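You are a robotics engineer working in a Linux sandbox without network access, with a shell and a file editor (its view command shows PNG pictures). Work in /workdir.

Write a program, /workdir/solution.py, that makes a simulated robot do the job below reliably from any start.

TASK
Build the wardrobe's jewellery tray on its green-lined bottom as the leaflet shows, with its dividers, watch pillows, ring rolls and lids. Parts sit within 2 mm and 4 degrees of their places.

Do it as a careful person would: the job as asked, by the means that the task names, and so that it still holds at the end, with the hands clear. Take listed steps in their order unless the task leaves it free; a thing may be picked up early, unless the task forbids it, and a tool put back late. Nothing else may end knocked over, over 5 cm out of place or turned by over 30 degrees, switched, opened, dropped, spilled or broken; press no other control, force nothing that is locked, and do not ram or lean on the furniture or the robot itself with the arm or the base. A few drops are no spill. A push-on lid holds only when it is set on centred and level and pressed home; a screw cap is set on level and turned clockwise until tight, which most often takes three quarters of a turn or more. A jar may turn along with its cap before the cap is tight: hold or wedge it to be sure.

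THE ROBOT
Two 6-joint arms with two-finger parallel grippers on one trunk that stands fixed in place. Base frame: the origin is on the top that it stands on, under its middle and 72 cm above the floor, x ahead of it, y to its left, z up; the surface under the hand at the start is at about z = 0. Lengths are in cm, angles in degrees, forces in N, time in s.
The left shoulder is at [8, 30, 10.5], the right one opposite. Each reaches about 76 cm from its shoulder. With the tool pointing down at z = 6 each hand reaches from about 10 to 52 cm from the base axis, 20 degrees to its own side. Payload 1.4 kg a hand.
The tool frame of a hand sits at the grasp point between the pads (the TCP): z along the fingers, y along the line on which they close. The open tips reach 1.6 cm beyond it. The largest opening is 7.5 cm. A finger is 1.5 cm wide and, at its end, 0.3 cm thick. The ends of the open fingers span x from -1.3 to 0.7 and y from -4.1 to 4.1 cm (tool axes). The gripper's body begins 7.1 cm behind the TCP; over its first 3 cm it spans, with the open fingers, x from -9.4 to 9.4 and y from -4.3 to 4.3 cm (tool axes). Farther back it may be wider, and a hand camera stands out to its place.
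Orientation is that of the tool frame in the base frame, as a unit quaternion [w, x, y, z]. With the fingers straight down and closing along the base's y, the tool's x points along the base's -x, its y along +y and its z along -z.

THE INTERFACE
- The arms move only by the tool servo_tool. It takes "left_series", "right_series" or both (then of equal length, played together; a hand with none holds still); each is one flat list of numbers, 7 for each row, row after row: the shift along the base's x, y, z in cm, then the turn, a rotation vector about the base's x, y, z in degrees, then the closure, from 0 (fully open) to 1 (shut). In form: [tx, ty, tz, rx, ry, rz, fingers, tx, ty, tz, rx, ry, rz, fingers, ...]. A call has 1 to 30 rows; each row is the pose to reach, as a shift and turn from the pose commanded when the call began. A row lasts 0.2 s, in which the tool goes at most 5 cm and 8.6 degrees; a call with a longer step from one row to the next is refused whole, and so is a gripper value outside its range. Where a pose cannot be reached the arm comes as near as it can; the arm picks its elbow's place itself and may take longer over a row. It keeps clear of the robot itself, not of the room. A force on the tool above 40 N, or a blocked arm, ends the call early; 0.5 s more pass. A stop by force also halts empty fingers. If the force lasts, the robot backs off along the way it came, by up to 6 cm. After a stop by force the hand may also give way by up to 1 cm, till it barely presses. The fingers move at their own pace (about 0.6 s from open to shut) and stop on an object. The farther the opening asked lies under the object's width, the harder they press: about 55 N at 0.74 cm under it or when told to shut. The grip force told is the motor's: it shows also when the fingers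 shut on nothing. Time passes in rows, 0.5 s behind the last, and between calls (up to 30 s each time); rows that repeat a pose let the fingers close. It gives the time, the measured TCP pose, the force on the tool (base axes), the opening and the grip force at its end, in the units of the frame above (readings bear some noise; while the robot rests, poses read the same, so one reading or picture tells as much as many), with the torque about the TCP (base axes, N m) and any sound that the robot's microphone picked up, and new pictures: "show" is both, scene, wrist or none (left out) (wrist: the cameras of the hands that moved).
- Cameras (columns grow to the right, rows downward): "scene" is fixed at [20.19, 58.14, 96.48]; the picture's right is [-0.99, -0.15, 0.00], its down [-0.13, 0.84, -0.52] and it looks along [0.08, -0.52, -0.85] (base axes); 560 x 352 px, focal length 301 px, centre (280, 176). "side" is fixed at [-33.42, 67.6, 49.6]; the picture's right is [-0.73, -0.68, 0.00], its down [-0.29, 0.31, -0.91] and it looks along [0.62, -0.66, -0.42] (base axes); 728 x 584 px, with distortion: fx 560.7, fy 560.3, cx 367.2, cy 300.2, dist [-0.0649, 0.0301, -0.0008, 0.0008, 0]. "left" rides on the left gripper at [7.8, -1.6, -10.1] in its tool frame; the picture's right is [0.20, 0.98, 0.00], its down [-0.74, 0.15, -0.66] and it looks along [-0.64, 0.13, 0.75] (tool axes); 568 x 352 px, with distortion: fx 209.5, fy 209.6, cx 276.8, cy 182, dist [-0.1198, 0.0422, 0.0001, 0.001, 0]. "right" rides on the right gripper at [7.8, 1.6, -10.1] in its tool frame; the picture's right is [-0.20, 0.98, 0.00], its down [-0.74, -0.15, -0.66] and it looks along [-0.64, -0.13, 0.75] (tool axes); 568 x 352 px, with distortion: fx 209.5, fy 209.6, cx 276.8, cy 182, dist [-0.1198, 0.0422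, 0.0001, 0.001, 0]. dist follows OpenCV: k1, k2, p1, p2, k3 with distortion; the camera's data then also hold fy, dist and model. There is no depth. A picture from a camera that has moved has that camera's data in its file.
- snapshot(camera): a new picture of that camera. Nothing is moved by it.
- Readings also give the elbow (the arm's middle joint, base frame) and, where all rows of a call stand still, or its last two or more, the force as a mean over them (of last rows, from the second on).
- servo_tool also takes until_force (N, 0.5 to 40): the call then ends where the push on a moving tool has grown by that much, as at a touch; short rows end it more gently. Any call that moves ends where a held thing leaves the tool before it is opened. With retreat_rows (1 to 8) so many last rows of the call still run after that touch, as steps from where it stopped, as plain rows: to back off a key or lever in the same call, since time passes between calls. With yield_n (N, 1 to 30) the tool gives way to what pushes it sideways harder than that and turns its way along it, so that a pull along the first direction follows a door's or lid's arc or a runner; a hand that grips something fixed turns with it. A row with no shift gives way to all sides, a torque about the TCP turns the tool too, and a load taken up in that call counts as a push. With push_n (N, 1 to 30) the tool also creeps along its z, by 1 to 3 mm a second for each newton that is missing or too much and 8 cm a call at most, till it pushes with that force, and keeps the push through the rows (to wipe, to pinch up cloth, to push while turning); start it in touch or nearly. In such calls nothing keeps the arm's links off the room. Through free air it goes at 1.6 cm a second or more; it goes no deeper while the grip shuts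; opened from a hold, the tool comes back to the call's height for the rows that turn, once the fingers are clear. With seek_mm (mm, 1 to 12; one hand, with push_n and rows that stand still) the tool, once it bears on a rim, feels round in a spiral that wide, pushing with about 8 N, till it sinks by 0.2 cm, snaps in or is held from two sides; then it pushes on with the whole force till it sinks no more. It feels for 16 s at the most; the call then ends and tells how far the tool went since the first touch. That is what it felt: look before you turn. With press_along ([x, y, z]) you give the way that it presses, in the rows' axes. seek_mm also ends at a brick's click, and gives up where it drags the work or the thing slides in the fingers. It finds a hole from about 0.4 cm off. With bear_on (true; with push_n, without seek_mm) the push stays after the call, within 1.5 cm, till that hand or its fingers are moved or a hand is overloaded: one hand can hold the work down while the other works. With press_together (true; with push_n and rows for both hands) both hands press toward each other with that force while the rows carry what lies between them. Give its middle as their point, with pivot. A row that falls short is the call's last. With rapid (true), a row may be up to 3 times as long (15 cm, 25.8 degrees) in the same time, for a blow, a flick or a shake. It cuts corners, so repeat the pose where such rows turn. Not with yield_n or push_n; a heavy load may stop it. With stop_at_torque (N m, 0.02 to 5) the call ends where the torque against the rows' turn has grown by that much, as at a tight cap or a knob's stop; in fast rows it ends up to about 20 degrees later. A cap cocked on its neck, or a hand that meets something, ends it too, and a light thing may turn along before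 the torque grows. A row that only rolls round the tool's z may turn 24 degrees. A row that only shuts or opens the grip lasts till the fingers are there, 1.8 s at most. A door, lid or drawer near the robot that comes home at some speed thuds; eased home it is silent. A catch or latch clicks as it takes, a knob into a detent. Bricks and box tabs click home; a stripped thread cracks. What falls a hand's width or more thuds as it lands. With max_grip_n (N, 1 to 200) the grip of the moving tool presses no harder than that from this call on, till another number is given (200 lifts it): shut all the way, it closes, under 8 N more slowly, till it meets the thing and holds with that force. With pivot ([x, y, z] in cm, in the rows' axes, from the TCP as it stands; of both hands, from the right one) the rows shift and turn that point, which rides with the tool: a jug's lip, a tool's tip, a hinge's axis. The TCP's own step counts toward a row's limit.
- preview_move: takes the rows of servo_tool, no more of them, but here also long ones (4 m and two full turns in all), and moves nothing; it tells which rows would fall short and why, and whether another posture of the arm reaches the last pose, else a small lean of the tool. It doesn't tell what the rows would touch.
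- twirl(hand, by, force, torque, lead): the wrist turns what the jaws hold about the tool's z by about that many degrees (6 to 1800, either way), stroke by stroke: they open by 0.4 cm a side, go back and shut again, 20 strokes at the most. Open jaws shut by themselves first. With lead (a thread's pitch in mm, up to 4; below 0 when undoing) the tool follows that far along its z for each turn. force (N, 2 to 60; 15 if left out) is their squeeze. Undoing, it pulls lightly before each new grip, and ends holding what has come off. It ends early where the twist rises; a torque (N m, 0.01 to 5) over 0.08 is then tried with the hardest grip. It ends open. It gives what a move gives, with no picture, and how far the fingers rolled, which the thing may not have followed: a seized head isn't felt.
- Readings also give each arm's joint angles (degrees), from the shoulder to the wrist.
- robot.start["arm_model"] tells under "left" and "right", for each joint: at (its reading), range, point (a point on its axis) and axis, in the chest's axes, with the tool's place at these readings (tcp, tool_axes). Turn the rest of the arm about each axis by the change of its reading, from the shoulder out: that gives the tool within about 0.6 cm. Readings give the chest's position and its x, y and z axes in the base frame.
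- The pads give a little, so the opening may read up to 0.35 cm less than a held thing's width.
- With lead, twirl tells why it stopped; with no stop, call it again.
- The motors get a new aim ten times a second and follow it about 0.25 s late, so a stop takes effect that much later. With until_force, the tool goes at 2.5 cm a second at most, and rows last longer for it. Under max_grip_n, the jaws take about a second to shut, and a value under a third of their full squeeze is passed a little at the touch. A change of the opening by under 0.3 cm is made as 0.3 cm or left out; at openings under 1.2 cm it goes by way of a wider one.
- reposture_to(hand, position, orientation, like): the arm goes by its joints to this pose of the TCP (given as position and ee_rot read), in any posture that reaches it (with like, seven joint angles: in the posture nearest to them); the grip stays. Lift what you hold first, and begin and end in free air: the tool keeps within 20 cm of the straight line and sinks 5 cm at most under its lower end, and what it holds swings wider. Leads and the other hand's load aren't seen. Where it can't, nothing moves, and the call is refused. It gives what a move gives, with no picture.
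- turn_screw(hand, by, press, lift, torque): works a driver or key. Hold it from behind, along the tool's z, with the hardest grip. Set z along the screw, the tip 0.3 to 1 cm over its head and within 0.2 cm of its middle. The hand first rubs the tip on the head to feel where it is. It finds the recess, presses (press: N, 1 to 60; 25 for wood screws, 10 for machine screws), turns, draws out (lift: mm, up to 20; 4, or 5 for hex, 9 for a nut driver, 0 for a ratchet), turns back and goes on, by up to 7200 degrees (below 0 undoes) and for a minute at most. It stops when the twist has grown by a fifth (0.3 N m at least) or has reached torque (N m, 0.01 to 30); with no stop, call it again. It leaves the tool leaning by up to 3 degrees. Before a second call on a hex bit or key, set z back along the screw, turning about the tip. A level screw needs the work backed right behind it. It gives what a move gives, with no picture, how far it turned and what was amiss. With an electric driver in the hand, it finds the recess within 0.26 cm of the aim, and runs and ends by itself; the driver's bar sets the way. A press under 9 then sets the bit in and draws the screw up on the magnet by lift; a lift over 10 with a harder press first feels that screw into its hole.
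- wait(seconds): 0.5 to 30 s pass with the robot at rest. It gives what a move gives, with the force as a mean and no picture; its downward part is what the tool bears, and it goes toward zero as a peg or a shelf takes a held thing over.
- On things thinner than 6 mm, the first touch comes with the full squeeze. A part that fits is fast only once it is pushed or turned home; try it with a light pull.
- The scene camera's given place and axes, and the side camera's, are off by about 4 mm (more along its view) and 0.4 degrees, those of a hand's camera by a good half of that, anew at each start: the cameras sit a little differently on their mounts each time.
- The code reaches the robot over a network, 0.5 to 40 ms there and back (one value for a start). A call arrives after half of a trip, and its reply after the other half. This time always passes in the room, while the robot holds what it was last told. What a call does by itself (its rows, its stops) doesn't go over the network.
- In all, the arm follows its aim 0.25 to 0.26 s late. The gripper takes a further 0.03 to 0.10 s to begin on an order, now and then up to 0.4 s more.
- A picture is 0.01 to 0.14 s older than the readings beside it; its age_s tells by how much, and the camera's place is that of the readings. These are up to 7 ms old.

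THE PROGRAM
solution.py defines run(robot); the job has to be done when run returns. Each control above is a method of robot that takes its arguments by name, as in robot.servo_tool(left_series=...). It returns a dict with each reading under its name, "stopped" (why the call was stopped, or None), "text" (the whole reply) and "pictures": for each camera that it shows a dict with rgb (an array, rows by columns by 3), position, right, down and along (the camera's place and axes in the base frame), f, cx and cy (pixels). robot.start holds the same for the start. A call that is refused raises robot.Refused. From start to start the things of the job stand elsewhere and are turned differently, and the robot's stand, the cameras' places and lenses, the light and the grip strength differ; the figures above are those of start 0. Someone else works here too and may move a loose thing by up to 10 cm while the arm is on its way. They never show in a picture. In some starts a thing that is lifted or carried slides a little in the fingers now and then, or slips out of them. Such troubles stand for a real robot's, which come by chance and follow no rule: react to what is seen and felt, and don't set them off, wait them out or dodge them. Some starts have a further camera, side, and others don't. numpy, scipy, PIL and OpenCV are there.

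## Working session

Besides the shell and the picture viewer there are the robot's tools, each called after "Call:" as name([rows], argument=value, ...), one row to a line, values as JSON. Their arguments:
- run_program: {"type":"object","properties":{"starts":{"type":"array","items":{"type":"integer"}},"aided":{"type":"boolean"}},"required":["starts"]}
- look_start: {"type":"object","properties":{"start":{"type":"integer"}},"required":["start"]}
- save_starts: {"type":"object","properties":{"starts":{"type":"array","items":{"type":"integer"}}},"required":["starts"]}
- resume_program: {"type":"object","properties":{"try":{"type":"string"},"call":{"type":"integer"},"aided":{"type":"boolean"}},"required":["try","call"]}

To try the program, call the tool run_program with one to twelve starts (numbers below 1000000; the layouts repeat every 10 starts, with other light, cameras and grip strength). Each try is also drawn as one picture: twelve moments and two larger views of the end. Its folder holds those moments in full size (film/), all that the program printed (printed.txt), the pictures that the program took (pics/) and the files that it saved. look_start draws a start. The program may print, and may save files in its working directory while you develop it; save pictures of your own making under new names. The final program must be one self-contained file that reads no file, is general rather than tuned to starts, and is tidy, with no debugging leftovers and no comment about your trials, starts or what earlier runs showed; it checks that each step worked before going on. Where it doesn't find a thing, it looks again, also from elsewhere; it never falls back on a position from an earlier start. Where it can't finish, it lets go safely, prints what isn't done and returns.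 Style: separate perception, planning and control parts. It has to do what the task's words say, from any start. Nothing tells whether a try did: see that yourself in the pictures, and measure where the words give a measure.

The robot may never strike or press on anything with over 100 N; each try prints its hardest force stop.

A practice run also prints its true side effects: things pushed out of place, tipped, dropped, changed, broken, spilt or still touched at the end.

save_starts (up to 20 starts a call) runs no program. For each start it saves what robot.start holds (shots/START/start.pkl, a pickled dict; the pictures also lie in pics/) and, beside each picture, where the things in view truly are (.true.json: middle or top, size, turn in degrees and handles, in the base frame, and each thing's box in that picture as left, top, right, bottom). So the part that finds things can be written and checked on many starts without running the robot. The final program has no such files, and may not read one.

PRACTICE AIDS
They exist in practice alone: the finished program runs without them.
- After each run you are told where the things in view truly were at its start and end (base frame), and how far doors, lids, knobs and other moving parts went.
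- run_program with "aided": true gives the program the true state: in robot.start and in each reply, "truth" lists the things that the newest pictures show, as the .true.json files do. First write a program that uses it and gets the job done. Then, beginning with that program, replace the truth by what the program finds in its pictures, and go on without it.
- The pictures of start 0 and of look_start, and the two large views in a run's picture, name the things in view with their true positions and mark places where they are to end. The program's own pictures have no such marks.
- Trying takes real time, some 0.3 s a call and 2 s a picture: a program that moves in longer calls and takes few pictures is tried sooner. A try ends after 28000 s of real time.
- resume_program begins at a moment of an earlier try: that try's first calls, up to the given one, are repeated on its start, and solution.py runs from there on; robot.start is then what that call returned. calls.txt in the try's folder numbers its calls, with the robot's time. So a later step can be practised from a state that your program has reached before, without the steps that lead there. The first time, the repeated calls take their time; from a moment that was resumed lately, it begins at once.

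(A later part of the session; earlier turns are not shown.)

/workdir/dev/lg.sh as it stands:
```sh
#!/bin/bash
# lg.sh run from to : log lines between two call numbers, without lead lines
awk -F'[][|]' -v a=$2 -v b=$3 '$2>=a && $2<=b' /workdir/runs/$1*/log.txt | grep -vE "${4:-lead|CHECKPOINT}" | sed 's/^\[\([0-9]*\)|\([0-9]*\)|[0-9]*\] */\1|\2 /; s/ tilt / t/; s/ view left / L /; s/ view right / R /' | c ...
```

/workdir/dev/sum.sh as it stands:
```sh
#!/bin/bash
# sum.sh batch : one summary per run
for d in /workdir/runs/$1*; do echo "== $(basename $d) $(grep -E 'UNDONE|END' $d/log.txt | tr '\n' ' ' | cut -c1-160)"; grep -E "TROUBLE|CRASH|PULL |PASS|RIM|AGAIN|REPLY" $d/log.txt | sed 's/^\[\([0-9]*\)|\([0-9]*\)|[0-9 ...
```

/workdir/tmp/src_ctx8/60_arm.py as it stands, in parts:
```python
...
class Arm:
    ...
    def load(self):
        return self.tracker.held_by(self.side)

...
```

Call:
run_program(starts=[70,71,72,73,76,77,78], aided=true)

```text
start 70: the program ran to its end; ended at 1083 s after 453 calls; force stops 0; side effects: none; picture: runs/023_start70/film.png
truly, at the start (base frame, cm): lined tray bottom middle [24.9, -1.6, 1.2], turned -160.0 degrees; long tray wall middle [22.2, 34.3, 3.2], turned -83.0 degrees; short tray wall middle [27.6, -24.2, 3.2], turned -179.0 degrees; long divider middle [31.1, 35.4, 2.7], turned -83.0 degrees; short divider middle [27.7, -33.2, 2.7], turned 1.0 degrees; watch pillow middle [55.3, 31.2, 1.9], turned -100.0 degrees; ring roll middle [29.1, -53.5, 1.6], turned -97.0 degrees; cell lid middle [42.7, -24.0, 1.3], turned -95.0 degrees; long tray wall middle [26.6, 34.9, 3.2], turned 97.0 degrees; short tray wall middle [27.6, -28.7, 3.2], turned 1.0 degrees; long divider middle [35.6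, 36.0, 2.7], turned -83.0 degrees; short divider middle [27.7, -37.7, 2.7], turned 1.0 degrees; watch pillow middle [53.1, 7.4, 1.9], turned 46.0 degrees; ring roll middle [34.7, -51.8, 1.6], turned -85.0 degrees; cell lid middle [41.3, -45.9, 1.3], turned 100.0 degrees; long board holder middle [28.9, 35.1, 1.1], turned -83.0 degrees
truly, at the end (base frame, cm): lined tray bottom middle [24.8, -1.6, 1.2], turned -159.0 degrees; long tray wall middle [21.7, 6.8, 3.5], turned -159.0 degrees; short tray wall middle [13.2, -5.9, 3.5], turned -69.0 degrees; long divider middle [25.8, -4.2, 3.0], turned -159.0 degrees; short divider middle [20.9, -3.0, 3.0], turned 111.0 degrees; watch pillow middle [17.1, -4.5, 3.1], turned 21.0 degrees; ring roll middle [25.4, -2.7, 2.8], turned 21.0 degrees; cell lid middle [26.8, -7.0, 5.5], turned -159.0 degrees; long tray wall middle [27.9, -9.9, 3.5], turned 21.0 degrees; short tray wall middle [36.4, 2.8, 3.5], turned 111.0 degrees; long divider middle [23.8, 1.2, 3.0], turned -159.0 degrees; short divider middle [28.7, 0.0, 3.0], turned 111.0 degrees; watch pillow middle [32.5, 1.5, 3.1], turned 21.0 degrees; ring roll middle [24.4, -0.3, 2.8], turned 21.0 degrees; cell lid middle [22.7, 3.8, 5.5], turned -159.0 degrees; long board holder middle [28.8, 35.1, 1.1], turned -83.0 degrees
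undone [] troubles 0

start 71: the program ran to its end; ended at 879 s after 363 calls; force stops 0; side effects: none; picture: runs/023_start71/film.png
truly, at the start (base frame, cm): lined tray bottom middle [32.5, -9.0, 1.2], turned -176.0 degrees; long tray wall middle [24.7, 20.0, 3.2], turned -97.0 degrees; short tray wall middle [30.7, -38.5, 3.2], turned 177.0 degrees; long divider middle [33.6, 18.9, 2.7], turned -97.0 degrees; short divider middle [30.3, -47.5, 2.7], turned -3.0 degrees; watch pillow middle [59.2, 19.2, 1.9], turned 81.0 degrees; ring roll middle [12.1, -47.8, 1.6], turned -161.0 degrees; cell lid middle [45.0, -41.1, 1.3], turned -83.0 degrees; long tray wall middle [12.0, 5.3, 2.3], turned 72.0 degrees; short tray wall middle [30.5, -43.0, 3.2], turned -3.0 degrees; long divider middle [38.1, 18.3, 2.7], turned -97.0 degrees; short divider middle [30.1, -52.0, 2.7], turned -3.0 degrees; watch pillow middle [57.3, 7.8, 1.9], turned -148.0 degrees; ring roll middle [13.1, -59.1, 1.6], turned -105.0 degrees; cell lid middle [25.4, -68.8, 1.3], turned 177.0 degrees; long board holder middle [31.4, 19.1, 1.1], turned -97.0 degrees
truly, at the end (base frame, cm): lined tray bottom middle [32.5, -9.0, 1.2], turned -176.0 degrees; long tray wall middle [31.8, -0.1, 3.5], turned -176.0 degrees; short tray wall middle [20.1, -10.0, 3.5], turned -86.0 degrees; long divider middle [32.3, -6.2, 3.0], turned 4.0 degrees; short divider middle [28.3, -9.4, 3.0], turned 94.0 degrees; watch pillow middle [59.2, 19.2, 1.9], turned 81.0 degrees; ring roll middle [15.4, -40.6, 1.6], turned -161.0 degrees; cell lid middle [45.0, -41.1, 1.3], turned -83.0 degrees; long tray wall middle [33.1, -17.9, 3.5], turned 4.0 degrees; short tray wall middle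 [44.8, -8.2, 3.5], turned 94.0 degrees; long divider middle [32.7, -12.0, 3.0], turned 4.0 degrees; short divider middle [36.7, -8.8, 3.0], turned 94.0 degrees; watch pillow middle [57.3, 7.8, 1.9], turned -148.0 degrees; ring roll middle [32.6, -10.3, 2.8], turned 4.0 degrees; cell lid middle [25.4, -68.8, 1.3], turned 177.0 degrees; short board holder middle [30.4, -45.2, 1.1], turned -93.0 degrees
Trouble: the ring roll is not where it was.
Trouble: no ring roll is within reach.
Trouble: no ring roll is within reach.
Trouble: no ring roll is within reach.
Trouble: no ring roll is within reach.
Trouble: no ring roll is within reach.
Trouble: no ring roll is within reach.
undone ['ring roll', 'watch pillow', 'watch pillow', 'lid', 'lid'] troubles 7

start 72: the program ran to its end; ended at 1172 s after 488 calls; force stops 0; side effects: none; picture: runs/023_start72/film.png
truly, at the start (base frame, cm): lined tray bottom middle [31.7, 13.2, 1.2], turned -93.0 degrees; long tray wall middle [15.1, 46.5, 2.3], turned -77.0 degrees; short tray wall middle [26.5, -7.1, 3.2], turned 180.0 degrees; long divider middle [36.6, 50.1, 2.7], turned -89.0 degrees; short divider middle [26.5, -16.1, 2.7], turned 0.0 degrees; watch pillow middle [62.9, 34.3, 1.9], turned 74.0 degrees; ring roll middle [12.5, 10.3, 1.6], turned -11.0 degrees; cell lid middle [55.6, 21.5, 1.3], turned -67.0 degrees; long tray wall middle [32.1, 50.0, 3.2], turned 91.0 degrees; short tray wall middle [26.5, -11.6, 3.2], turned 0.0 degrees; long divider middle [41.1, 50.2, 2.7], turned -89.0 degrees; short divider middle [26.5, -20.6, 2.7], turned 0.0 degrees; watch pillow middle [47.8, 32.7, 1.9], turned -19.0 degrees; ring roll middle [20.8, -29.8, 1.6], turned -95.0 degrees; cell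 lid middle [57.0, 9.9, 1.3], turned 91.0 degrees; long board holder middle [34.4, 50.0, 1.1], turned -89.0 degrees
truly, at the end (base frame, cm): lined tray bottom middle [31.7, 13.3, 1.2], turned -93.0 degrees; long tray wall middle [40.6, 12.8, 3.5], turned 87.0 degrees; short tray wall middle [32.3, 25.7, 3.5], turned 177.0 degrees; long divider middle [28.8, 13.5, 3.0], turned 87.0 degrees; short divider middle [31.9, 17.5, 3.0], turned 177.0 degrees; watch pillow middle [31.1, 5.0, 3.1], turned 87.0 degrees; ring roll middle [30.3, 13.3, 2.8], turned -93.0 degrees; cell lid middle [37.5, 12.9, 5.5], turned -94.0 degrees; long tray wall middle [22.7, 13.8, 3.5], turned -93.0 degrees; short tray wall middle [31.0, 0.9, 3.5], turned -3.0 degrees; long divider middle [34.5, 13.1, 3.0], turned 87.0 degrees; short divider middle [31.4, 9.1, 3.0], turned -3.0 degrees; watch pillow middle [32.0, 21.4, 3.1], turned -93.0 degrees; ring roll middle [32.9, 13.3, 2.8], turned -93.0 degrees; cell lid middle [25.8, 13.6, 5.5], turned 87.0 degrees; long board holder middle [34.3, 50.0, 1.1], turned -89.0 degrees
truly, parts that move: brown sample box right back ear turns from 90 (shut) to 0 (open) degrees: 0 at the start, 0 to 0 on the way, 0 at the end
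Trouble: the watch pillow has shifted in the fingers.
undone [] troubles 1

start 73: the program ran to its end; ended at 933 s after 385 calls; force stops 0; side effects: none; picture: runs/023_start73/film.png
truly, at the start (base frame, cm): lined tray bottom middle [28.9, -22.8, 1.2], turned -91.0 degrees; long tray wall middle [55.6, 9.7, 2.3], turned -87.0 degrees; short tray wall middle [22.4, -45.0, 3.2], turned -171.0 degrees; long divider middle [19.7, 9.1, 2.7], turned -102.0 degrees; short divider middle [23.8, -53.9, 2.7], turned 9.0 degrees; watch pillow middle [41.3, 14.2, 1.9], turned 116.0 degrees; ring roll middle [3.1, -48.2, 1.6], turned -49.0 degrees; cell lid middle [47.7, -25.2, 1.3], turned 75.0 degrees; long tray wall middle [15.3, 10.1, 3.2], turned 78.0 degrees; short tray wall middle [23.1, -49.5, 3.2], turned 9.0 degrees; long divider middle [24.1, 8.2, 2.7], turned -102.0 degrees; short divider middle [24.5, -58.3, 2.7], turned 9.0 degrees; watch pillow middle [4.6, -10.7, 1.9], turned 170.0 degrees; ring roll middle [24.2, -71.1, 1.6], turned -33.0 degrees; cell lid middle [37.6, -45.4, 1.3], turned -86.0 degrees; short board holder middle [23.5, -51.7, 1.1], turned -81.0 degrees
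truly, at the end (base frame, cm): lined tray bottom middle [28.9, -22.8, 1.2], turned -91.0 degrees; long tray wall middle [20.0, -22.6, 3.5], turned -91.0 degrees; short tray wall middle [29.1, -10.4, 3.5], turned 179.0 degrees; long divider middle [31.9, -22.8, 3.0], turned -91.0 degrees; short divider middle [28.9, -27.0, 3.0], turned -1.0 degrees; watch pillow middle [41.3, 14.2, 1.9], turned 116.0 degrees; ring roll middle [-1.5, -43.8, 1.6], turned -49.0 degrees; cell lid middle [47.7, -25.2, 1.3], turned 75.0 degrees; long tray wall middle [37.8, -22.9, 3.5], turned 89.0 degrees; short tray wall middle [28.8, -35.2, 3.5], turned -1.0 degrees; long divider middle [26.0, -22.7, 3.0], turned -91.0 degrees; short divider middle [29.0, -18.6, 3.0], turned -1.0 degrees; watch pillow middle [4.6, -10.7, 1.9], turned 170.0 degrees; ring roll middle [30.3, -22.8, 2.8], turned 89.0 degrees; cell lid middle [37.6, -45.4, 1.3], turned -86.0 degrees; short board holder middle [23.4, -51.5, 1.1], turned -81.0 degrees
Trouble: the ring roll is not where it was.
Trouble: no ring roll is within reach.
Trouble: no ring roll is within reach.
Trouble: no ring roll is within reach.
Trouble: no ring roll is within reach.
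Trouble: no ring roll is within reach.
Trouble: no ring roll is within reach.
undone ['ring roll', 'watch pillow', 'watch pillow', 'lid', 'lid'] troubles 7

start 76: the program ran to its end; ended at 1247 s after 510 calls; force stops 0; side effects: none; picture: runs/023_start76/film.png
truly, at the start (base frame, cm): lined tray bottom middle [33.1, 22.5, 1.2], turned -90.0 degrees; long tray wall middle [4.0, 63.7, 0.6], turned -107.0 degrees; short tray wall middle [18.2, -0.2, 3.2], turned -162.0 degrees; long divider middle [17.1, 53.4, 2.7], turned -113.0 degrees; short divider middle [20.9, -8.8, 2.7], turned 18.0 degrees; watch pillow middle [51.7, 55.1, 1.9], turned 94.0 degrees; ring roll middle [7.6, 14.4, 1.6], turned -151.0 degrees; cell lid middle [44.7, 2.5, 1.3], turned -92.0 degrees; long tray wall middle [13.0, 55.2, 3.2], turned 67.0 degrees; short tray wall middle [19.6, -4.5, 3.2], turned 18.0 degrees; long divider middle [21.3, 51.7, 2.7], turned -113.0 degrees; short divider middle [22.3, -13.1, 2.7], turned 18.0 degrees; watch pillow middle [49.8, 42.2, 1.9], turned 2.0 degrees; ring roll middle [40.4, -23.4, 1.6], turned -69.0 degrees; cell lid middle [36.0, -8.7, 1.3], turned -77.0 degrees; short board holder middle [20.2, -6.7, 1.1], turned -72.0 degrees
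truly, at the end (base frame, cm): lined tray bottom middle [33.1, 22.5, 1.2], turned -90.0 degrees; long tray wall middle [42.0, 22.5, 3.5], turned 90.0 degrees; short tray wall middle [33.1, 35.0, 3.5], turned 180.0 degrees; long divider middle [36.0, 22.5, 3.0], turned 90.0 degrees; short divider middle [33.1, 26.8, 3.0], turned 180.0 degrees; watch pillow middle [33.2, 30.8, 3.1], turned 90.0 degrees; ring roll middle [31.8, 22.5, 2.8], turned -90.0 degrees; cell lid middle [27.3, 22.6, 5.5], turned -90.0 degrees; long tray wall middle [24.2, 22.6, 3.5], turned -90.0 degrees; short tray wall middle [33.0, 10.1, 3.5], turned 0.0 degrees; long divider middle [30.2, 22.6, 3.0], turned 90.0 degrees; short divider middle [33.1, 18.3, 3.0], turned 180.0 degrees; watch pillow middle [33.1, 14.3, 3.1], turned -90.0 degrees; ring roll middle [34.4, 22.5, 2.8], turned 90.0 degrees; cell lid middle [38.9, 22.6, 5.5], turned 90.0 degrees; long board holder middle [15.2, 54.2, 1.1], turned -113.0 degrees
Trouble: a long divider does not sit in its place.
Trouble: the ring roll is not where it was.
undone [] troubles 2

start 77: the program ran to its end; ended at 1194 s after 508 calls; force stops 0; side effects: none; picture: runs/023_start77/film.png
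truly, at the start (base frame, cm): lined tray bottom middle [40.6, 27.2, 1.2], turned 5.0 degrees; long tray wall middle [24.4, 55.3, 3.2], turned -91.0 degrees; short tray wall middle [30.1, 2.6, 3.2], turned -177.0 degrees; long divider middle [33.4, 55.2, 2.7], turned -91.0 degrees; short divider middle [30.5, -6.4, 2.7], turned 3.0 degrees; watch pillow middle [47.4, 43.9, 1.9], turned -162.0 degrees; ring roll middle [12.5, 7.3, 1.6], turned -129.0 degrees; cell lid middle [43.5, 3.0, 1.3], turned -90.0 degrees; long tray wall middle [4.4, 46.9, 2.3], turned 143.0 degrees; short tray wall middle [30.3, -1.9, 3.2], turned 3.0 degrees; long divider middle [37.9, 55.1, 2.7], turned -91.0 degrees; short divider middle [30.7, -10.9, 2.7], turned 3.0 degrees; watch pillow middle [57.0, 56.4, 1.9], turned -31.0 degrees; ring roll middle [28.3, -30.1, 1.6], turned -122.0 degrees; cell lid middle [34.6, -21.2, 1.3], turned -179.0 degrees; long board holder middle [31.2, 55.2, 1.1], turned -91.0 degrees
truly, at the end (base frame, cm): lined tray bottom middle [40.6, 27.2, 1.2], turned 5.0 degrees; long tray wall middle [39.8, 36.1, 3.5], turned -175.0 degrees; short tray wall middle [28.2, 26.0, 3.5], turned -85.0 degrees; long divider middle [40.3, 30.0, 3.0], turned -175.0 degrees; short divider middle [36.4, 26.8, 3.0], turned -85.0 degrees; watch pillow middle [32.5, 26.4, 3.1], turned -175.0 degrees; ring roll middle [40.6, 28.5, 2.8], turned 5.0 degrees; cell lid middle [40.1, 33.0, 5.5], turned 5.0 degrees; long tray wall middle [41.4, 18.3, 3.5], turned 5.0 degrees; short tray wall middle [53.0, 28.3, 3.5], turned 95.0 degrees; long divider middle [40.9, 24.3, 3.0], turned -175.0 degrees; short divider middle [44.8, 27.6, 3.0], turned -85.0 degrees; watch pillow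 middle [48.9, 28.0, 3.1], turned -175.0 degrees; ring roll middle [40.8, 25.9, 2.8], turned 5.0 degrees; cell lid middle [41.1, 21.4, 5.5], turned 5.0 degrees; long board holder middle [31.3, 55.3, 1.1], turned -92.0 degrees
undone [] troubles 0

start 78: the program ran to its end; ended at 1298 s after 528 calls; force stops 0; side effects: none; picture: runs/023_start78/film.png
truly, at the start (base frame, cm): lined tray bottom middle [26.5, 22.7, 1.2], turned 86.0 degrees; long tray wall middle [8.7, 52.5, 2.3], turned 55.0 degrees; short tray wall middle [25.9, 2.3, 3.2], turned -176.0 degrees; long divider middle [31.0, 56.9, 2.7], turned -98.0 degrees; short divider middle [26.4, -6.7, 2.7], turned 4.0 degrees; watch pillow middle [43.2, 55.2, 1.9], turned -92.0 degrees; ring roll middle [30.9, -23.0, 1.6], turned -39.0 degrees; cell lid middle [43.5, 3.0, 1.3], turned -90.0 degrees; long tray wall middle [53.4, 37.3, 2.3], turned 96.0 degrees; short tray wall middle [26.2, -2.2, 3.2], turned 4.0 degrees; long divider middle [35.4, 56.2, 2.7], turned -98.0 degrees; short divider middle [26.7, -11.2, 2.7], turned 4.0 degrees; watch pillow middle [60.9, 51.3, 1.9], turned -114.0 degrees; ring roll middle [41.9, -28.8, 1.6], turned -38.0 degrees; cell lid middle [43.4, -10.5, 1.3], turned -96.0 degrees; long board holder middle [28.7, 57.2, 1.1], turned -98.0 degrees
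truly, at the end (base frame, cm): lined tray bottom middle [26.1, 22.6, 1.2], turned 84.0 degrees; long tray wall middle [35.0, 21.7, 3.5], turned 84.0 degrees; short tray wall middle [27.4, 35.0, 3.5], turned 174.0 degrees; long divider middle [29.1, 22.3, 3.0], turned 84.0 degrees; short divider middle [25.8, 18.4, 3.0], turned -6.0 degrees; watch pillow middle [25.4, 14.4, 3.1], turned 85.0 degrees; ring roll middle [25.0, 22.8, 2.8], turned 84.0 degrees; cell lid middle [43.5, 3.0, 1.3], turned -90.0 degrees; long tray wall middle [17.3, 23.5, 3.5], turned -96.0 degrees; short tray wall middle [25.0, 10.3, 3.5], turned -6.0 degrees; long divider middle [23.3, 22.9, 3.0], turned 84.0 degrees; short divider middle [26.6, 26.8, 3.0], turned 174.0 degrees; watch pillow middle [37.5, 44.9, 2.7], turned -174.0 degrees; ring roll middle [27.5, 22.5, 2.8], turned 84.0 degrees; cell lid middle [43.4, -10.5, 1.3], turned -96.0 degrees; long board holder middle [28.7, 57.2, 1.1], turned -98.0 degrees
truly, parts that move: brown sample box right back ear turns from 90 (shut) to 0 (open) degrees: 0 at the start, 0 to 0 on the way, 0 at the end
Trouble: the left arm was stopped: stopped in row 9 (left hand): the held thing left the tool; the commanded pose is now the measured one.
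Trouble: the watch pillow is not where it was.
Trouble: the watch pillow has shifted in the fingers.
Trouble: the watch pillow has shifted in the fingers.
Trouble: the watch pillow has shifted in the fingers.
Trouble: the left arm was stopped: stopped in row 26 (left hand): the held thing left the tool; the commanded pose is now the measured one.
Trouble: no watch pillow is within reach.
undone ['watch pillow', 'lid', 'lid'] troubles 7
```

```bash
cd /workdir; dev/sum.sh 023
```

```text
== 023_start70 [453|179|1083] UNDONE [453|179|1083] END 1745s 
69|33 start_near_end 0 0.11 -0.65 AGAIN;244|101 push_home 0 4.40 4.31 AGAIN;
== 023_start71 [363|146|879] UNDONE ring roll watch pillow watch pillow lid lid [363|146|879] END 1363s 
254|105 TROUBLE the ring roll is not where it was;296|121 TROUBLE no ring roll is within reach;311|126 TROUBLE no ring roll is within reach;322|131 TROUBLE no ring roll is within reach;335|136 TROUBLE no ring roll is within reach;348|141 TROUBLE no ring roll is within reach;361|146 TROUBLE no ring roll is within reach;
== 023_start72 [488|195|1172] UNDONE [488|195|1172] END 1908s 
135|59 push_home 0 4.46 4.35 AGAIN;309|125 lower 0 3.17 AGAIN;315|128 lower 1 3.14 AGAIN;321|131 lower 2 3.21 AGAIN;383|155 TROUBLE the watch pillow has shifted in the fingers;
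lli 0.07 E(0.1 0.1 -0.2 tilt 0) lli 0.00 E(0.0 -0.2 -0.2 tilt 0) == 023_start73 [385|155|932] UNDONE ring roll watch pillow watch pillow lid lid [385|155|932] END 1437s 
149|63 push_home 0 4.49 4.31 AGAIN;261|108 push_home 0 4.47 4.24 AGAIN;274|113 TROUBLE the ring roll is not where it was;319|130 TROUBLE no ring roll is within reach;332|135 TROUBLE no ring roll is within reach;345|140 TROUBLE no ring roll is within reach;358|145 TROUBLE no ring roll is within reach;370|150 TROUBLE no ring roll is within reach;383|155 TROUBLE no ring roll is within reach;
== 023_start76 [510|195|1247] UNDONE [510|195|1247] END 1836s 
61|28 PASS 23.82 5.10 14.86 stand;291|114 TROUBLE a long divider does not sit in its place;338|132 TROUBLE the ring roll is not where it was;
lli 0.11 E(-0.1 -0.1 -0.2 tilt 0) lli 0.00 E(-0.1 0.0 -0.2 tilt 0) == 023_start77 [508|203|1194] UNDONE [508|203|1194] END 1861s 
188|81 push_home 0 4.53 4.26 AGAIN;217|93 push_home 0 4.53 4.31 AGAIN;
== 023_start78 [528|206|1298] UNDONE watch pillow lid lid [528|206|1298] END 1990s 
38|21 start_near_end 0 0.09 -0.52 AGAIN;111|48 REPLY stopped in row 9 (left hand): the held thing left the tool; the commanded pose is now the measure;111|48 TROUBLE the left arm was stopped: stopped in row 9 (left hand): the held thing left the tool; the comma;196|83 start_near_end 0 0.10 -0.63 AGAIN;206|87 RIM 2.12 -0.42;206|87 start_far_end 0 2.02 -0.00 AGAIN;209|88 RIM 1.42 0.84;209|88 start_far_end 1 1.65 0.01 AGAIN;418|166 TROUBLE the watch pillow is not where it was;478|189 TROUBLE the watch pillow has shifted in the fingers;492|195 TROUBLE the watch pillow has shifted in the fingers;509|201 TROUBLE the watch pillow has shifted in the fingers;513|201 REPLY stopped in row 26 (left hand): the held thing left the tool; the commanded pose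 is now the measu;513|201 TROUBLE the left arm was stopped: stopped in row 26 (left hand): the held thing left the tool; the com;
```

View /workdir/runs/023_start70/film.png

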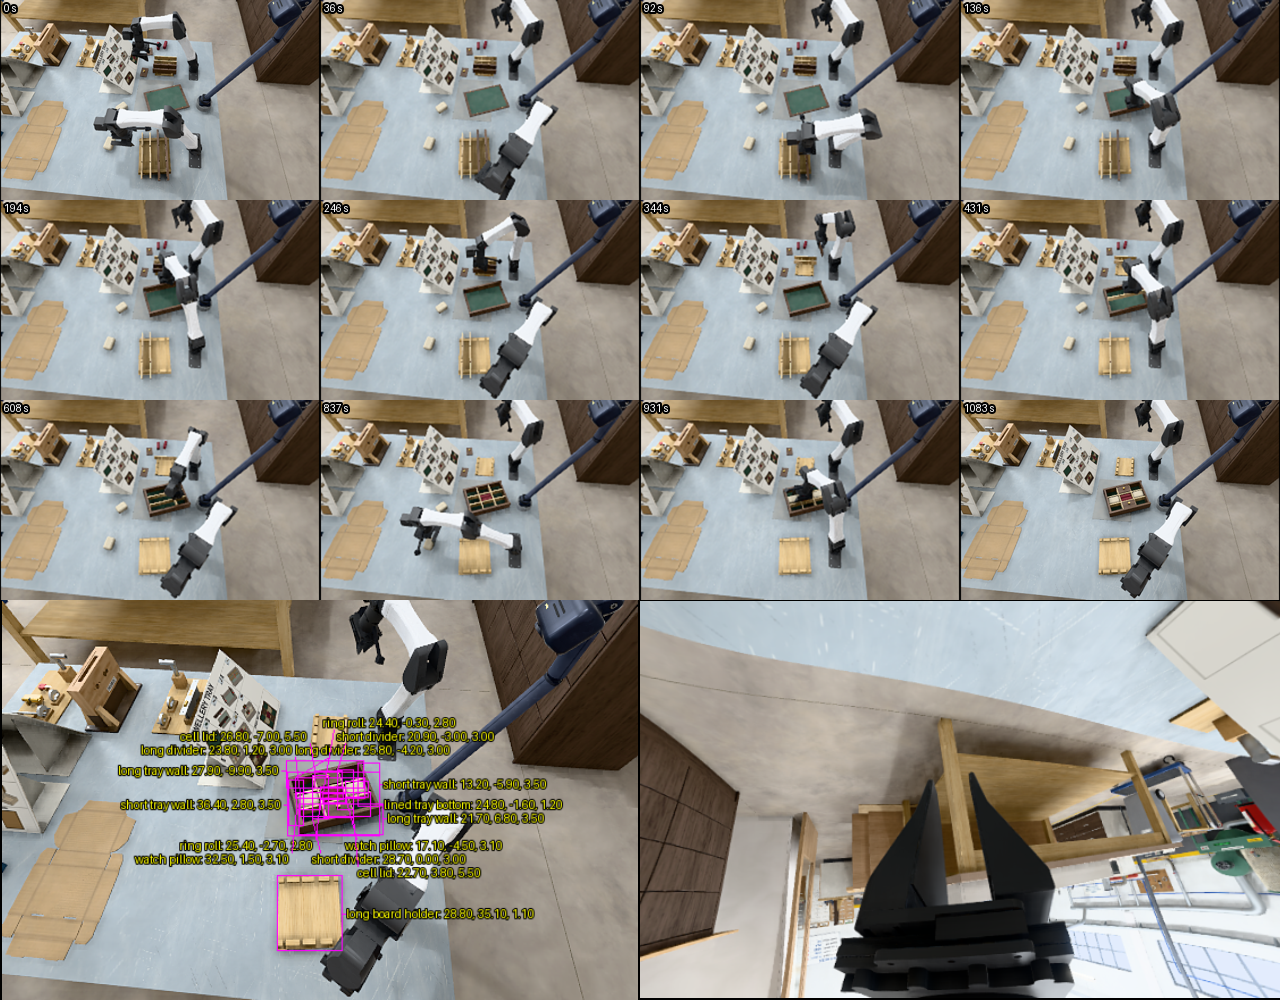

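```bash
cd /workdir; grep -h -B1 "RELEASE lid" runs/02*/log.txt runs/018*/log.txt | grep -v "^--" | cut -c1-100 | sed 's/^\[[0-9|]*\] *//' | paste - - | head -30; python - <<'EOF'
import json
for t in json.load(open('/workdir/shots/0/pics/000_scene.true.json')) if False else []: pass
import glob
f=glob.glob('/workdir/shots/0/**/*scene*.true.json',recursive=True)[0]
for t in json.load(open(f)):
    if 'lid' in t['name'] or 'bottom' in t['name']: print(t)
EOF
```

```text
lower 0 -0.16 ok	RELEASE lid 0.01 -0.10 -0.18 0.17 -0.25 0.14
lower 0 -0.04 ok	RELEASE lid -0.02 0.02 -0.06 -0.01 -0.30 -0.02
lower 0 -0.06 ok	RELEASE lid -0.01 -0.17 -0.09 -0.48 0.15 -0.20
lower 0 -0.06 ok	RELEASE lid -0.00 -0.01 -0.10 -0.52 0.13 -0.17
lower 0 0.08 ok	RELEASE lid -0.09 -0.04 0.05 0.47 0.18 -0.08
lower 0 0.10 ok	RELEASE lid -0.13 0.15 0.10 0.11 0.01 0.07
lower 0 -0.13 ok	RELEASE lid -0.01 0.12 -0.16 0.09 -0.40 0.17
lower 0 -0.15 ok	RELEASE lid -0.05 -0.02 -0.17 -0.08 -0.18 0.20
lower 0 -0.05 ok	RELEASE lid 0.03 -0.08 -0.09 -0.74 0.19 0.16
lower 0 -0.13 ok	RELEASE lid -0.02 -0.01 -0.17 -0.45 0.21 -0.08
lower 0 -0.11 ok	RELEASE lid 0.01 0.14 -0.14 -0.41 -0.13 0.00
lower 0 -0.18 ok	RELEASE lid 0.01 -0.07 -0.19 -0.07 0.07 0.10
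lower 0 -0.12 ok	RELEASE lid -0.02 -0.08 -0.15 0.06 0.35 -0.03
lower 0 -0.06 ok	RELEASE lid 0.06 0.09 -0.10 -0.24 -0.41 -0.13
lower 0 -0.08 ok	RELEASE lid -0.01 0.00 -0.13 -0.95 0.11 -0.27
lower 0 -0.10 ok	RELEASE lid 0.03 -0.14 -0.14 -0.53 0.18 0.01Traceback (most recent call last):
  File "<stdin>", line 6, in <module>
TypeError: string indices must be integers, not 'str'
```

```bash
cd /workdir; dev/lg.sh 023_start70 385 453 "CHECKPOINT|lead" 150; python - <<'EOF'
import json,glob
f=glob.glob('/workdir/shots/0/**/*scene*.true.json',recursive=True)[0]
d=json.load(open(f)); 
for t in d['things'] if 'things' in d else d.values():
    if 'lid' in t['name'] or 'bottom' in t['name']: print(t)
EOF
```

```text
385|156 L wpi H 28/0.90,18/0.95 moved 0.00 0.1 T(-0.1 -0.4 -0.0 t0) | rro0.3
387|157 L wpi H 30/0.89,20/0.91 moved 0.00 0.1 T(-0.1 -0.4 -0.0 t0) | rro0.2
389|158 L wpi H 18/0.84,11/0.76 moved 0.03 0.1 T(-0.1 -0.3 0.0 t1) | rro0.1
389|158 lower 0 1.62 ok
389|158 RELEASE watch pillow -0.05 -0.14 1.58 -0.76 -0.02 -0.06
392|158 PRESS watch pillow
394|159 L bbo  86/0.81,18/0.77 moved 0.05 0.1 T(-0.1 -0.5 -0.0 t0) | rro0.2
396|160 L bbo  94/0.82,12/0.66 moved 0.01 0.0 T(-0.1 -0.5 -0.0 t0) |
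397|160 press 4.66
398|161 L bbo  108/0.70,36/0.41 125/0.67,67/0.64 moved 0.02 0.0 T(-0.1 -0.5 -0.0 t0) |
399|161 PLACED lwa 0.07 ok; lwa 0.08 ok; swa 0.06 ok; swa 0.04 ok; ldi 0.06 ok; ldi 0.03 ok; sdi 0.03 ok; sdi 0.05 ok; rro 0.00 ok; rro 0.01 ok; wpi 0
399|161 TAKE lid right 42.81 -23.78 1.29 fit t0 at 0.00 0.00 2.75
404|162 R lli  82/0.94,21/0.92 moved 0.06 0.1 T(-0.1 -0.3 0.0 t0) |
406|163 R lli  85/0.86,39/0.80 moved 0.04 0.1 T(-0.1 -0.3 0.0 t0) |
408|164 R lli  78/0.83,38/0.81 moved 0.01 0.1 T(-0.1 -0.3 0.0 t0) |
409|164 gripped 1.15
411|165 R lli H 77/0.82,36/0.65 moved 0.12 0.4 T(-0.1 -0.3 -0.0 t1) |
413|166 R lli H 50/0.86,31/0.78 moved 0.02 0.1 T(0.0 -0.5 -0.1 t1) | rro0.5 wpi0.5
415|167 R lli H 57/0.71,32/0.59 moved 0.03 0.0 T(-0.0 -0.4 -0.2 t0) | rro0.5 wpi0.4
417|168 R lli H 57/0.80,32/0.74 moved 0.02 0.0 T(0.0 -0.5 -0.2 t0) | rro0.5 wpi0.5
420|169 R lli H 42/0.84,21/0.78 moved 0.12 0.0 T(-0.0 -0.4 -0.0 t0) | rro0.5 wpi0.5
420|169 lower 0 -0.16 ok
420|169 RELEASE lid 0.01 -0.10 -0.18 0.17 -0.25 0.14
425|170 R lli  67/0.83,28/0.86 moved 0.03 0.4 T(-0.0 -0.5 -0.2 t0) |
425|170 PLACED lwa 0.05 ok; lwa 0.08 ok; swa 0.05 ok; swa 0.03 ok; ldi 0.08 ok; ldi 0.03 ok; sdi 0.03 ok; sdi 0.04 ok; rro 0.03 ok; rro 0.01 ok; wpi 0
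425|170 TAKE lid right 41.40 -45.69 1.31 fit t0 at 0.00 0.00 2.75
427|171 R lli  83/0.91,21/0.86 moved 0.28 0.3 T(0.0 -0.5 -0.0 t0) |
429|172 R lli  88/0.69,42/0.49 91/0.79,47/0.73 moved 0.17 0.6 T(-0.1 -0.3 -0.0 t0) |
431|173 R lli  89/0.73,49/0.67 moved 0.02 0.3 T(-0.1 -0.3 -0.0 t0) |
432|173 gripped 1.15
434|174 R lli H 79/0.90,37/0.81 moved 0.03 0.3 T(-0.1 -0.3 -0.0 t1) |
436|175 R lli H 56/0.79,36/0.71 moved 0.03 0.0 T(0.0 -0.4 -0.1 t1) | rro0.3 bbo0.6
438|176 R lli H 57/0.78,36/0.67 moved 0.01 0.0 T(0.0 -0.4 -0.0 t1) | rro0.4
440|177 R lli H 58/0.78,37/0.67 moved 0.01 0.0 T(-0.0 -0.5 -0.0 t1) | rro0.4 bbo0.4
443|178 R lli H 43/0.83,21/0.80 moved 0.02 0.1 T(0.0 -0.4 -0.0 t1) | rro0.4
443|178 lower 0 -0.04 ok
443|178 RELEASE lid -0.02 0.02 -0.06 -0.01 -0.30 -0.02
448|179 R lli  38/0.91,21/0.90 moved 0.07 0.2 T(0.0 -0.3 -0.2 t0) |
448|179 PLACED lwa 0.05 ok; lwa 0.07 ok; swa 0.04 ok; swa 0.03 ok; ldi 0.07 ok; ldi 0.03 ok; sdi 0.03 ok; sdi 0.03 ok; rro 0.03 ok; rro 0.02 ok; wpi 0
453|179 UNDONE
453|179 END 1745s
{'name': 'lined tray bottom', 'centre': [24.9, -1.6, 1.2], 'size': [27.0, 19.0, 1.8], 'yaw': -160.0, 'tilt': 0, 'foot_top_z': [0.3, 2.1], 'box': [254, 143, 336, 190]}
{'name': 'cell lid', 'centre': [42.7, -24.0, 1.3], 'size': [8.3, 5.0, 2.6], 'yaw': -95.0, 'tilt': 0, 'foot_top_z': [0.0, 2.6], 'box': [250, 111, 266, 128]}
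{'name': 'cell lid', 'centre': [41.3, -45.9, 1.3], 'size': [8.3, 5.0, 2.6], 'yaw': 100.0, 'tilt': 0, 'foot_top_z': [0.0, 2.6], 'box': [265, 77, 276, 91]}
```

```bash
cd /workdir; ls runs/023_start70/pics | sed -n '1,6p'; ls runs/023_start70/pics | wc -l; python - <<'EOF'
import cv2,numpy as np
a=cv2.imread('runs/023_start70/v/172.jpg'); b=cv2.imread('runs/023_start70/v/179.jpg')
cv2.imwrite('tmp/a.png',np.hstack([a,b]))
EOF
```

```text
000_left.json
000_left.png
000_right.json
000_right.png
000_scene.json
000_scene.png
358
```

View /workdir/tmp/a.png

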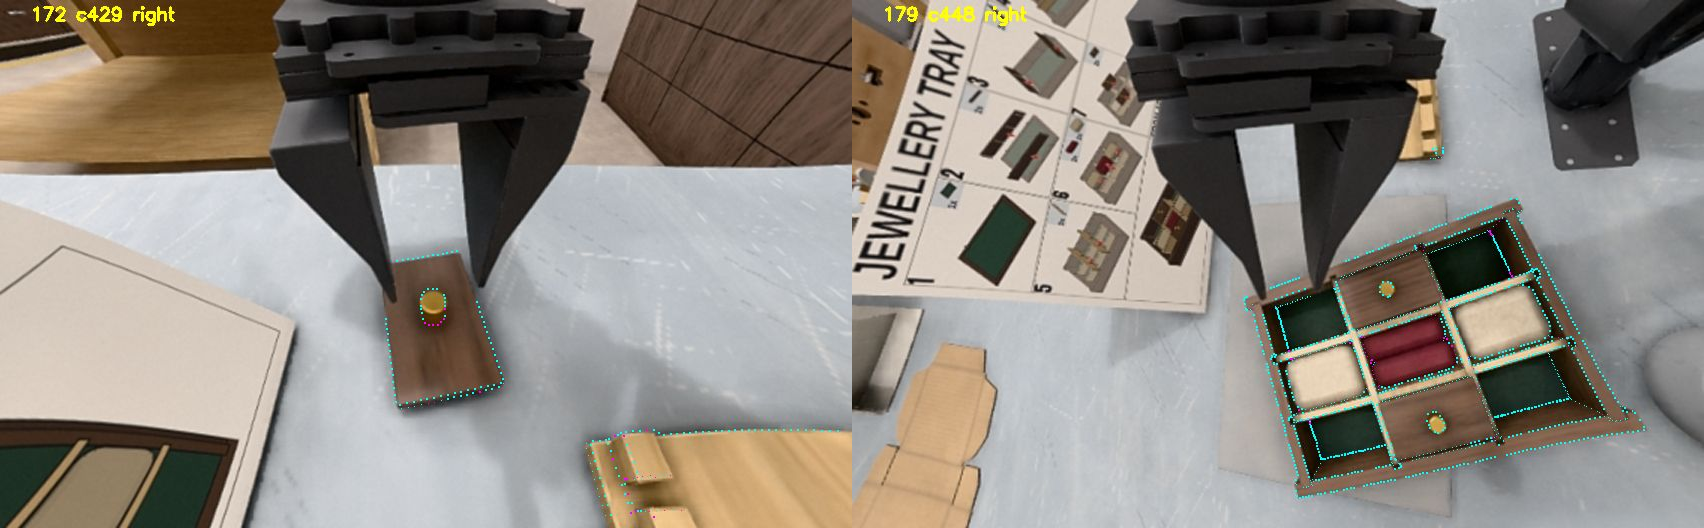

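```bash
cd /workdir; ls runs/023_start77/pics | tail -4; grep -n "view .* lli  " runs/023_start7[2678]/log.txt | head -12 | cut -c1-120; python - <<'EOF'
import cv2,numpy as np,glob
fs=sorted(glob.glob('runs/020_start79/pics/*left.png'))
print(len(fs),fs[40:44])
EOF
```

```text
550_left.json
550_left.png
555_left.json
555_left.png
runs/023_start72/log.txt:437:[436|176|1056]   view left lli  113/0.92,47/0.87 moved 0.09 0.2 T(-0.2 -0.3 -0.1 tilt 0) |
runs/023_start72/log.txt:439:[438|177|1060]   view left lli  105/0.84,47/0.77 moved 0.06 0.1 T(-0.1 -0.3 -0.1 tilt 0) |
runs/023_start72/log.txt:441:[440|178|1063]   view left lli  102/0.81,46/0.81 moved 0.04 0.1 T(-0.1 -0.4 -0.1 tilt 0) |
runs/023_start72/log.txt:443:[442|179|1066]   view left lli  102/0.84,47/0.84 moved 0.02 0.1 T(-0.1 -0.4 -0.1 tilt 0) |
runs/023_start72/log.txt:445:[444|180|1069]   view left lli  102/0.80,47/0.79 moved 0.01 0.1 T(-0.1 -0.4 -0.1 tilt 0) |
runs/023_start72/log.txt:461:[461|186|1108]   view left lli  62/0.83,24/0.76 moved 0.04 0.1 T(0.0 -0.4 -0.3 tilt 0) | rr
runs/023_start72/log.txt:465:[463|187|1114]   view left lli  100/0.88,38/0.81 moved 0.08 0.5 T(-0.2 -0.1 -0.1 tilt 0) |
runs/023_start72/log.txt:467:[465|188|1118]   view left lli  96/0.83,35/0.82 moved 0.05 0.1 T(-0.2 -0.2 -0.1 tilt 0) |
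runs/023_start72/log.txt:469:[467|189|1121]   view left lli  92/0.83,34/0.81 moved 0.02 0.0 T(-0.2 -0.2 -0.1 tilt 0) |
runs/023_start72/log.txt:485:[484|195|1163]   view left lli  42/0.83,15/0.83 moved 0.05 0.4 T(-0.2 -0.2 -0.3 tilt 0) | r
runs/023_start76/log.txt:440:[459|178|1125]   view left lli  89/0.92,23/0.93 moved 0.02 0.2 T(-0.7 0.3 -0.1 tilt 0) |
runs/023_start76/log.txt:442:[461|179|1129]   view left lli  93/0.88,40/0.84 moved 0.07 0.1 T(-0.7 0.2 -0.1 tilt 0) |
182 ['runs/020_start79/pics/133_left.png', 'runs/020_start79/pics/135_left.png', 'runs/020_start79/pics/139_left.png', 'runs/020_start79/pics/144_left.png']
```

```bash
cd /workdir; python - <<'EOF'
import cv2,numpy as np,glob
a=cv2.imread('runs/020_start79/pics/200_left.png')[140:225,425:568]
b=cv2.imread('runs/023_start72/pics/438_left.png')
a=cv2.resize(a,None,fx=6,fy=6,interpolation=cv2.INTER_CUBIC); b=cv2.resize(b[120:330,170:400],None,fx=510/210,fy=510/210,interpolation=cv2.INTER_CUBIC)
g=lambda x:(255*(x/255.)**.55).astype(np.uint8)
cv2.imwrite('tmp/a.png',np.hstack([g(a),g(b)]))
EOF
```

```text
[ WARN:0@0.009] global loadsave.cpp:275 findDecoder imread_('runs/020_start79/pics/200_left.png'): can't open/read file: check file path/integrity
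Traceback (most recent call last):
  File "<stdin>", line 2, in <module>
TypeError: 'NoneType' object is not subscriptable
```

View /workdir/tmp/a.png

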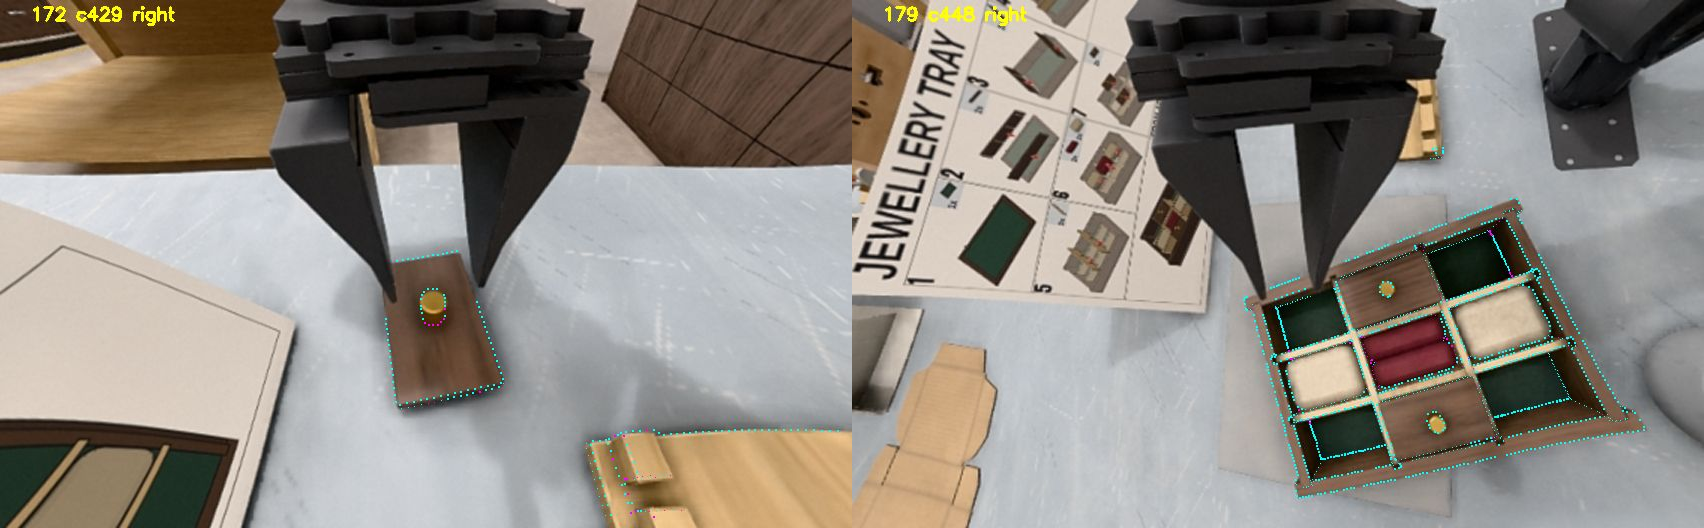

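```bash
cd /workdir; python - <<'EOF'
import cv2,numpy as np,glob
def near(d,n,s): return min(glob.glob(f'runs/{d}/pics/*{s}.png'),key=lambda f:abs(int(f.split('/')[-1][:3])-n))
a=cv2.imread(near('020_start79',200,'left'))[140:225,425:568]
b=cv2.imread(near('023_start72',436,'left'))
a=cv2.resize(a,None,fx=6,fy=6,interpolation=cv2.INTER_CUBIC); b=cv2.resize(b[120:330,170:400],(559,510),interpolation=cv2.INTER_CUBIC)
g=lambda x:(255*(x/255.)**.55).astype(np.uint8)
cv2.imwrite('tmp/a.png',np.hstack([g(a),g(b)]))
EOF
```

```text
(no output)
```

View /workdir/tmp/a.png

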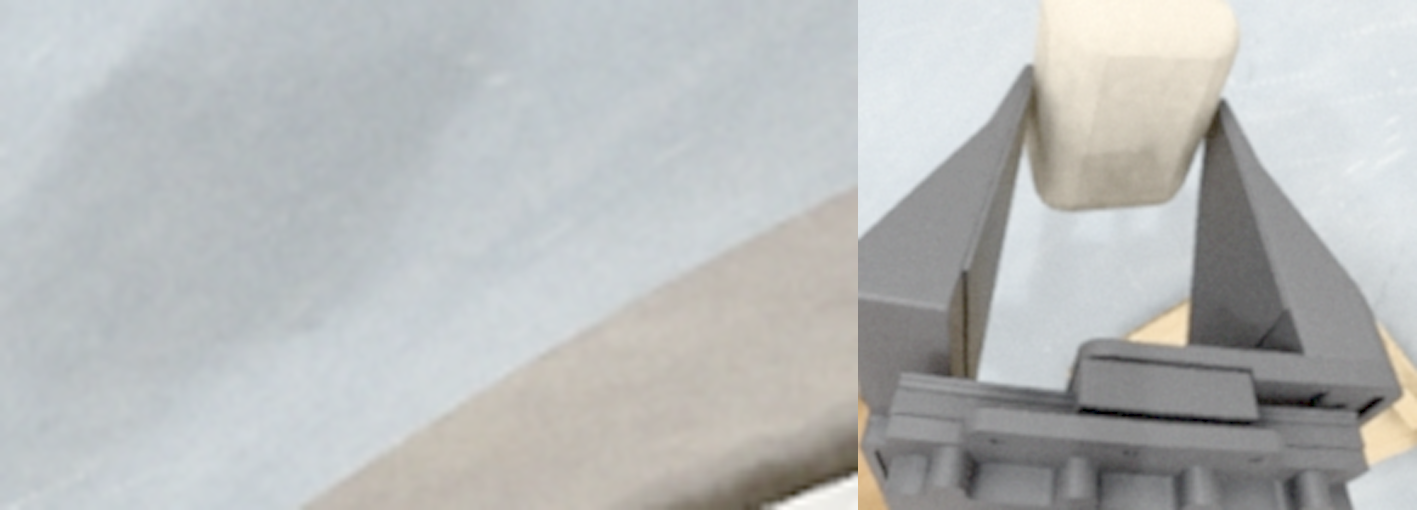

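```bash
cd /workdir; python - <<'EOF'
import cv2,numpy as np,glob
def near(d,n): return cv2.imread(sorted(glob.glob(f'runs/{d}/pics/*.png'))[n-1])[::-1,::-1]
a=near('020_start79',85)[140:225,425:568]
b=near('023_start72',177)
a=cv2.resize(a,None,fx=6,fy=6,interpolation=cv2.INTER_CUBIC); b=cv2.resize(b[120:330,170:400],(559,510),interpolation=cv2.INTER_CUBIC)
g=lambda x:(255*(x/255.)**.55).astype(np.uint8)
cv2.imwrite('tmp/a.png',np.hstack([g(a),g(b)]))
EOF
```

```text
(no output)
```

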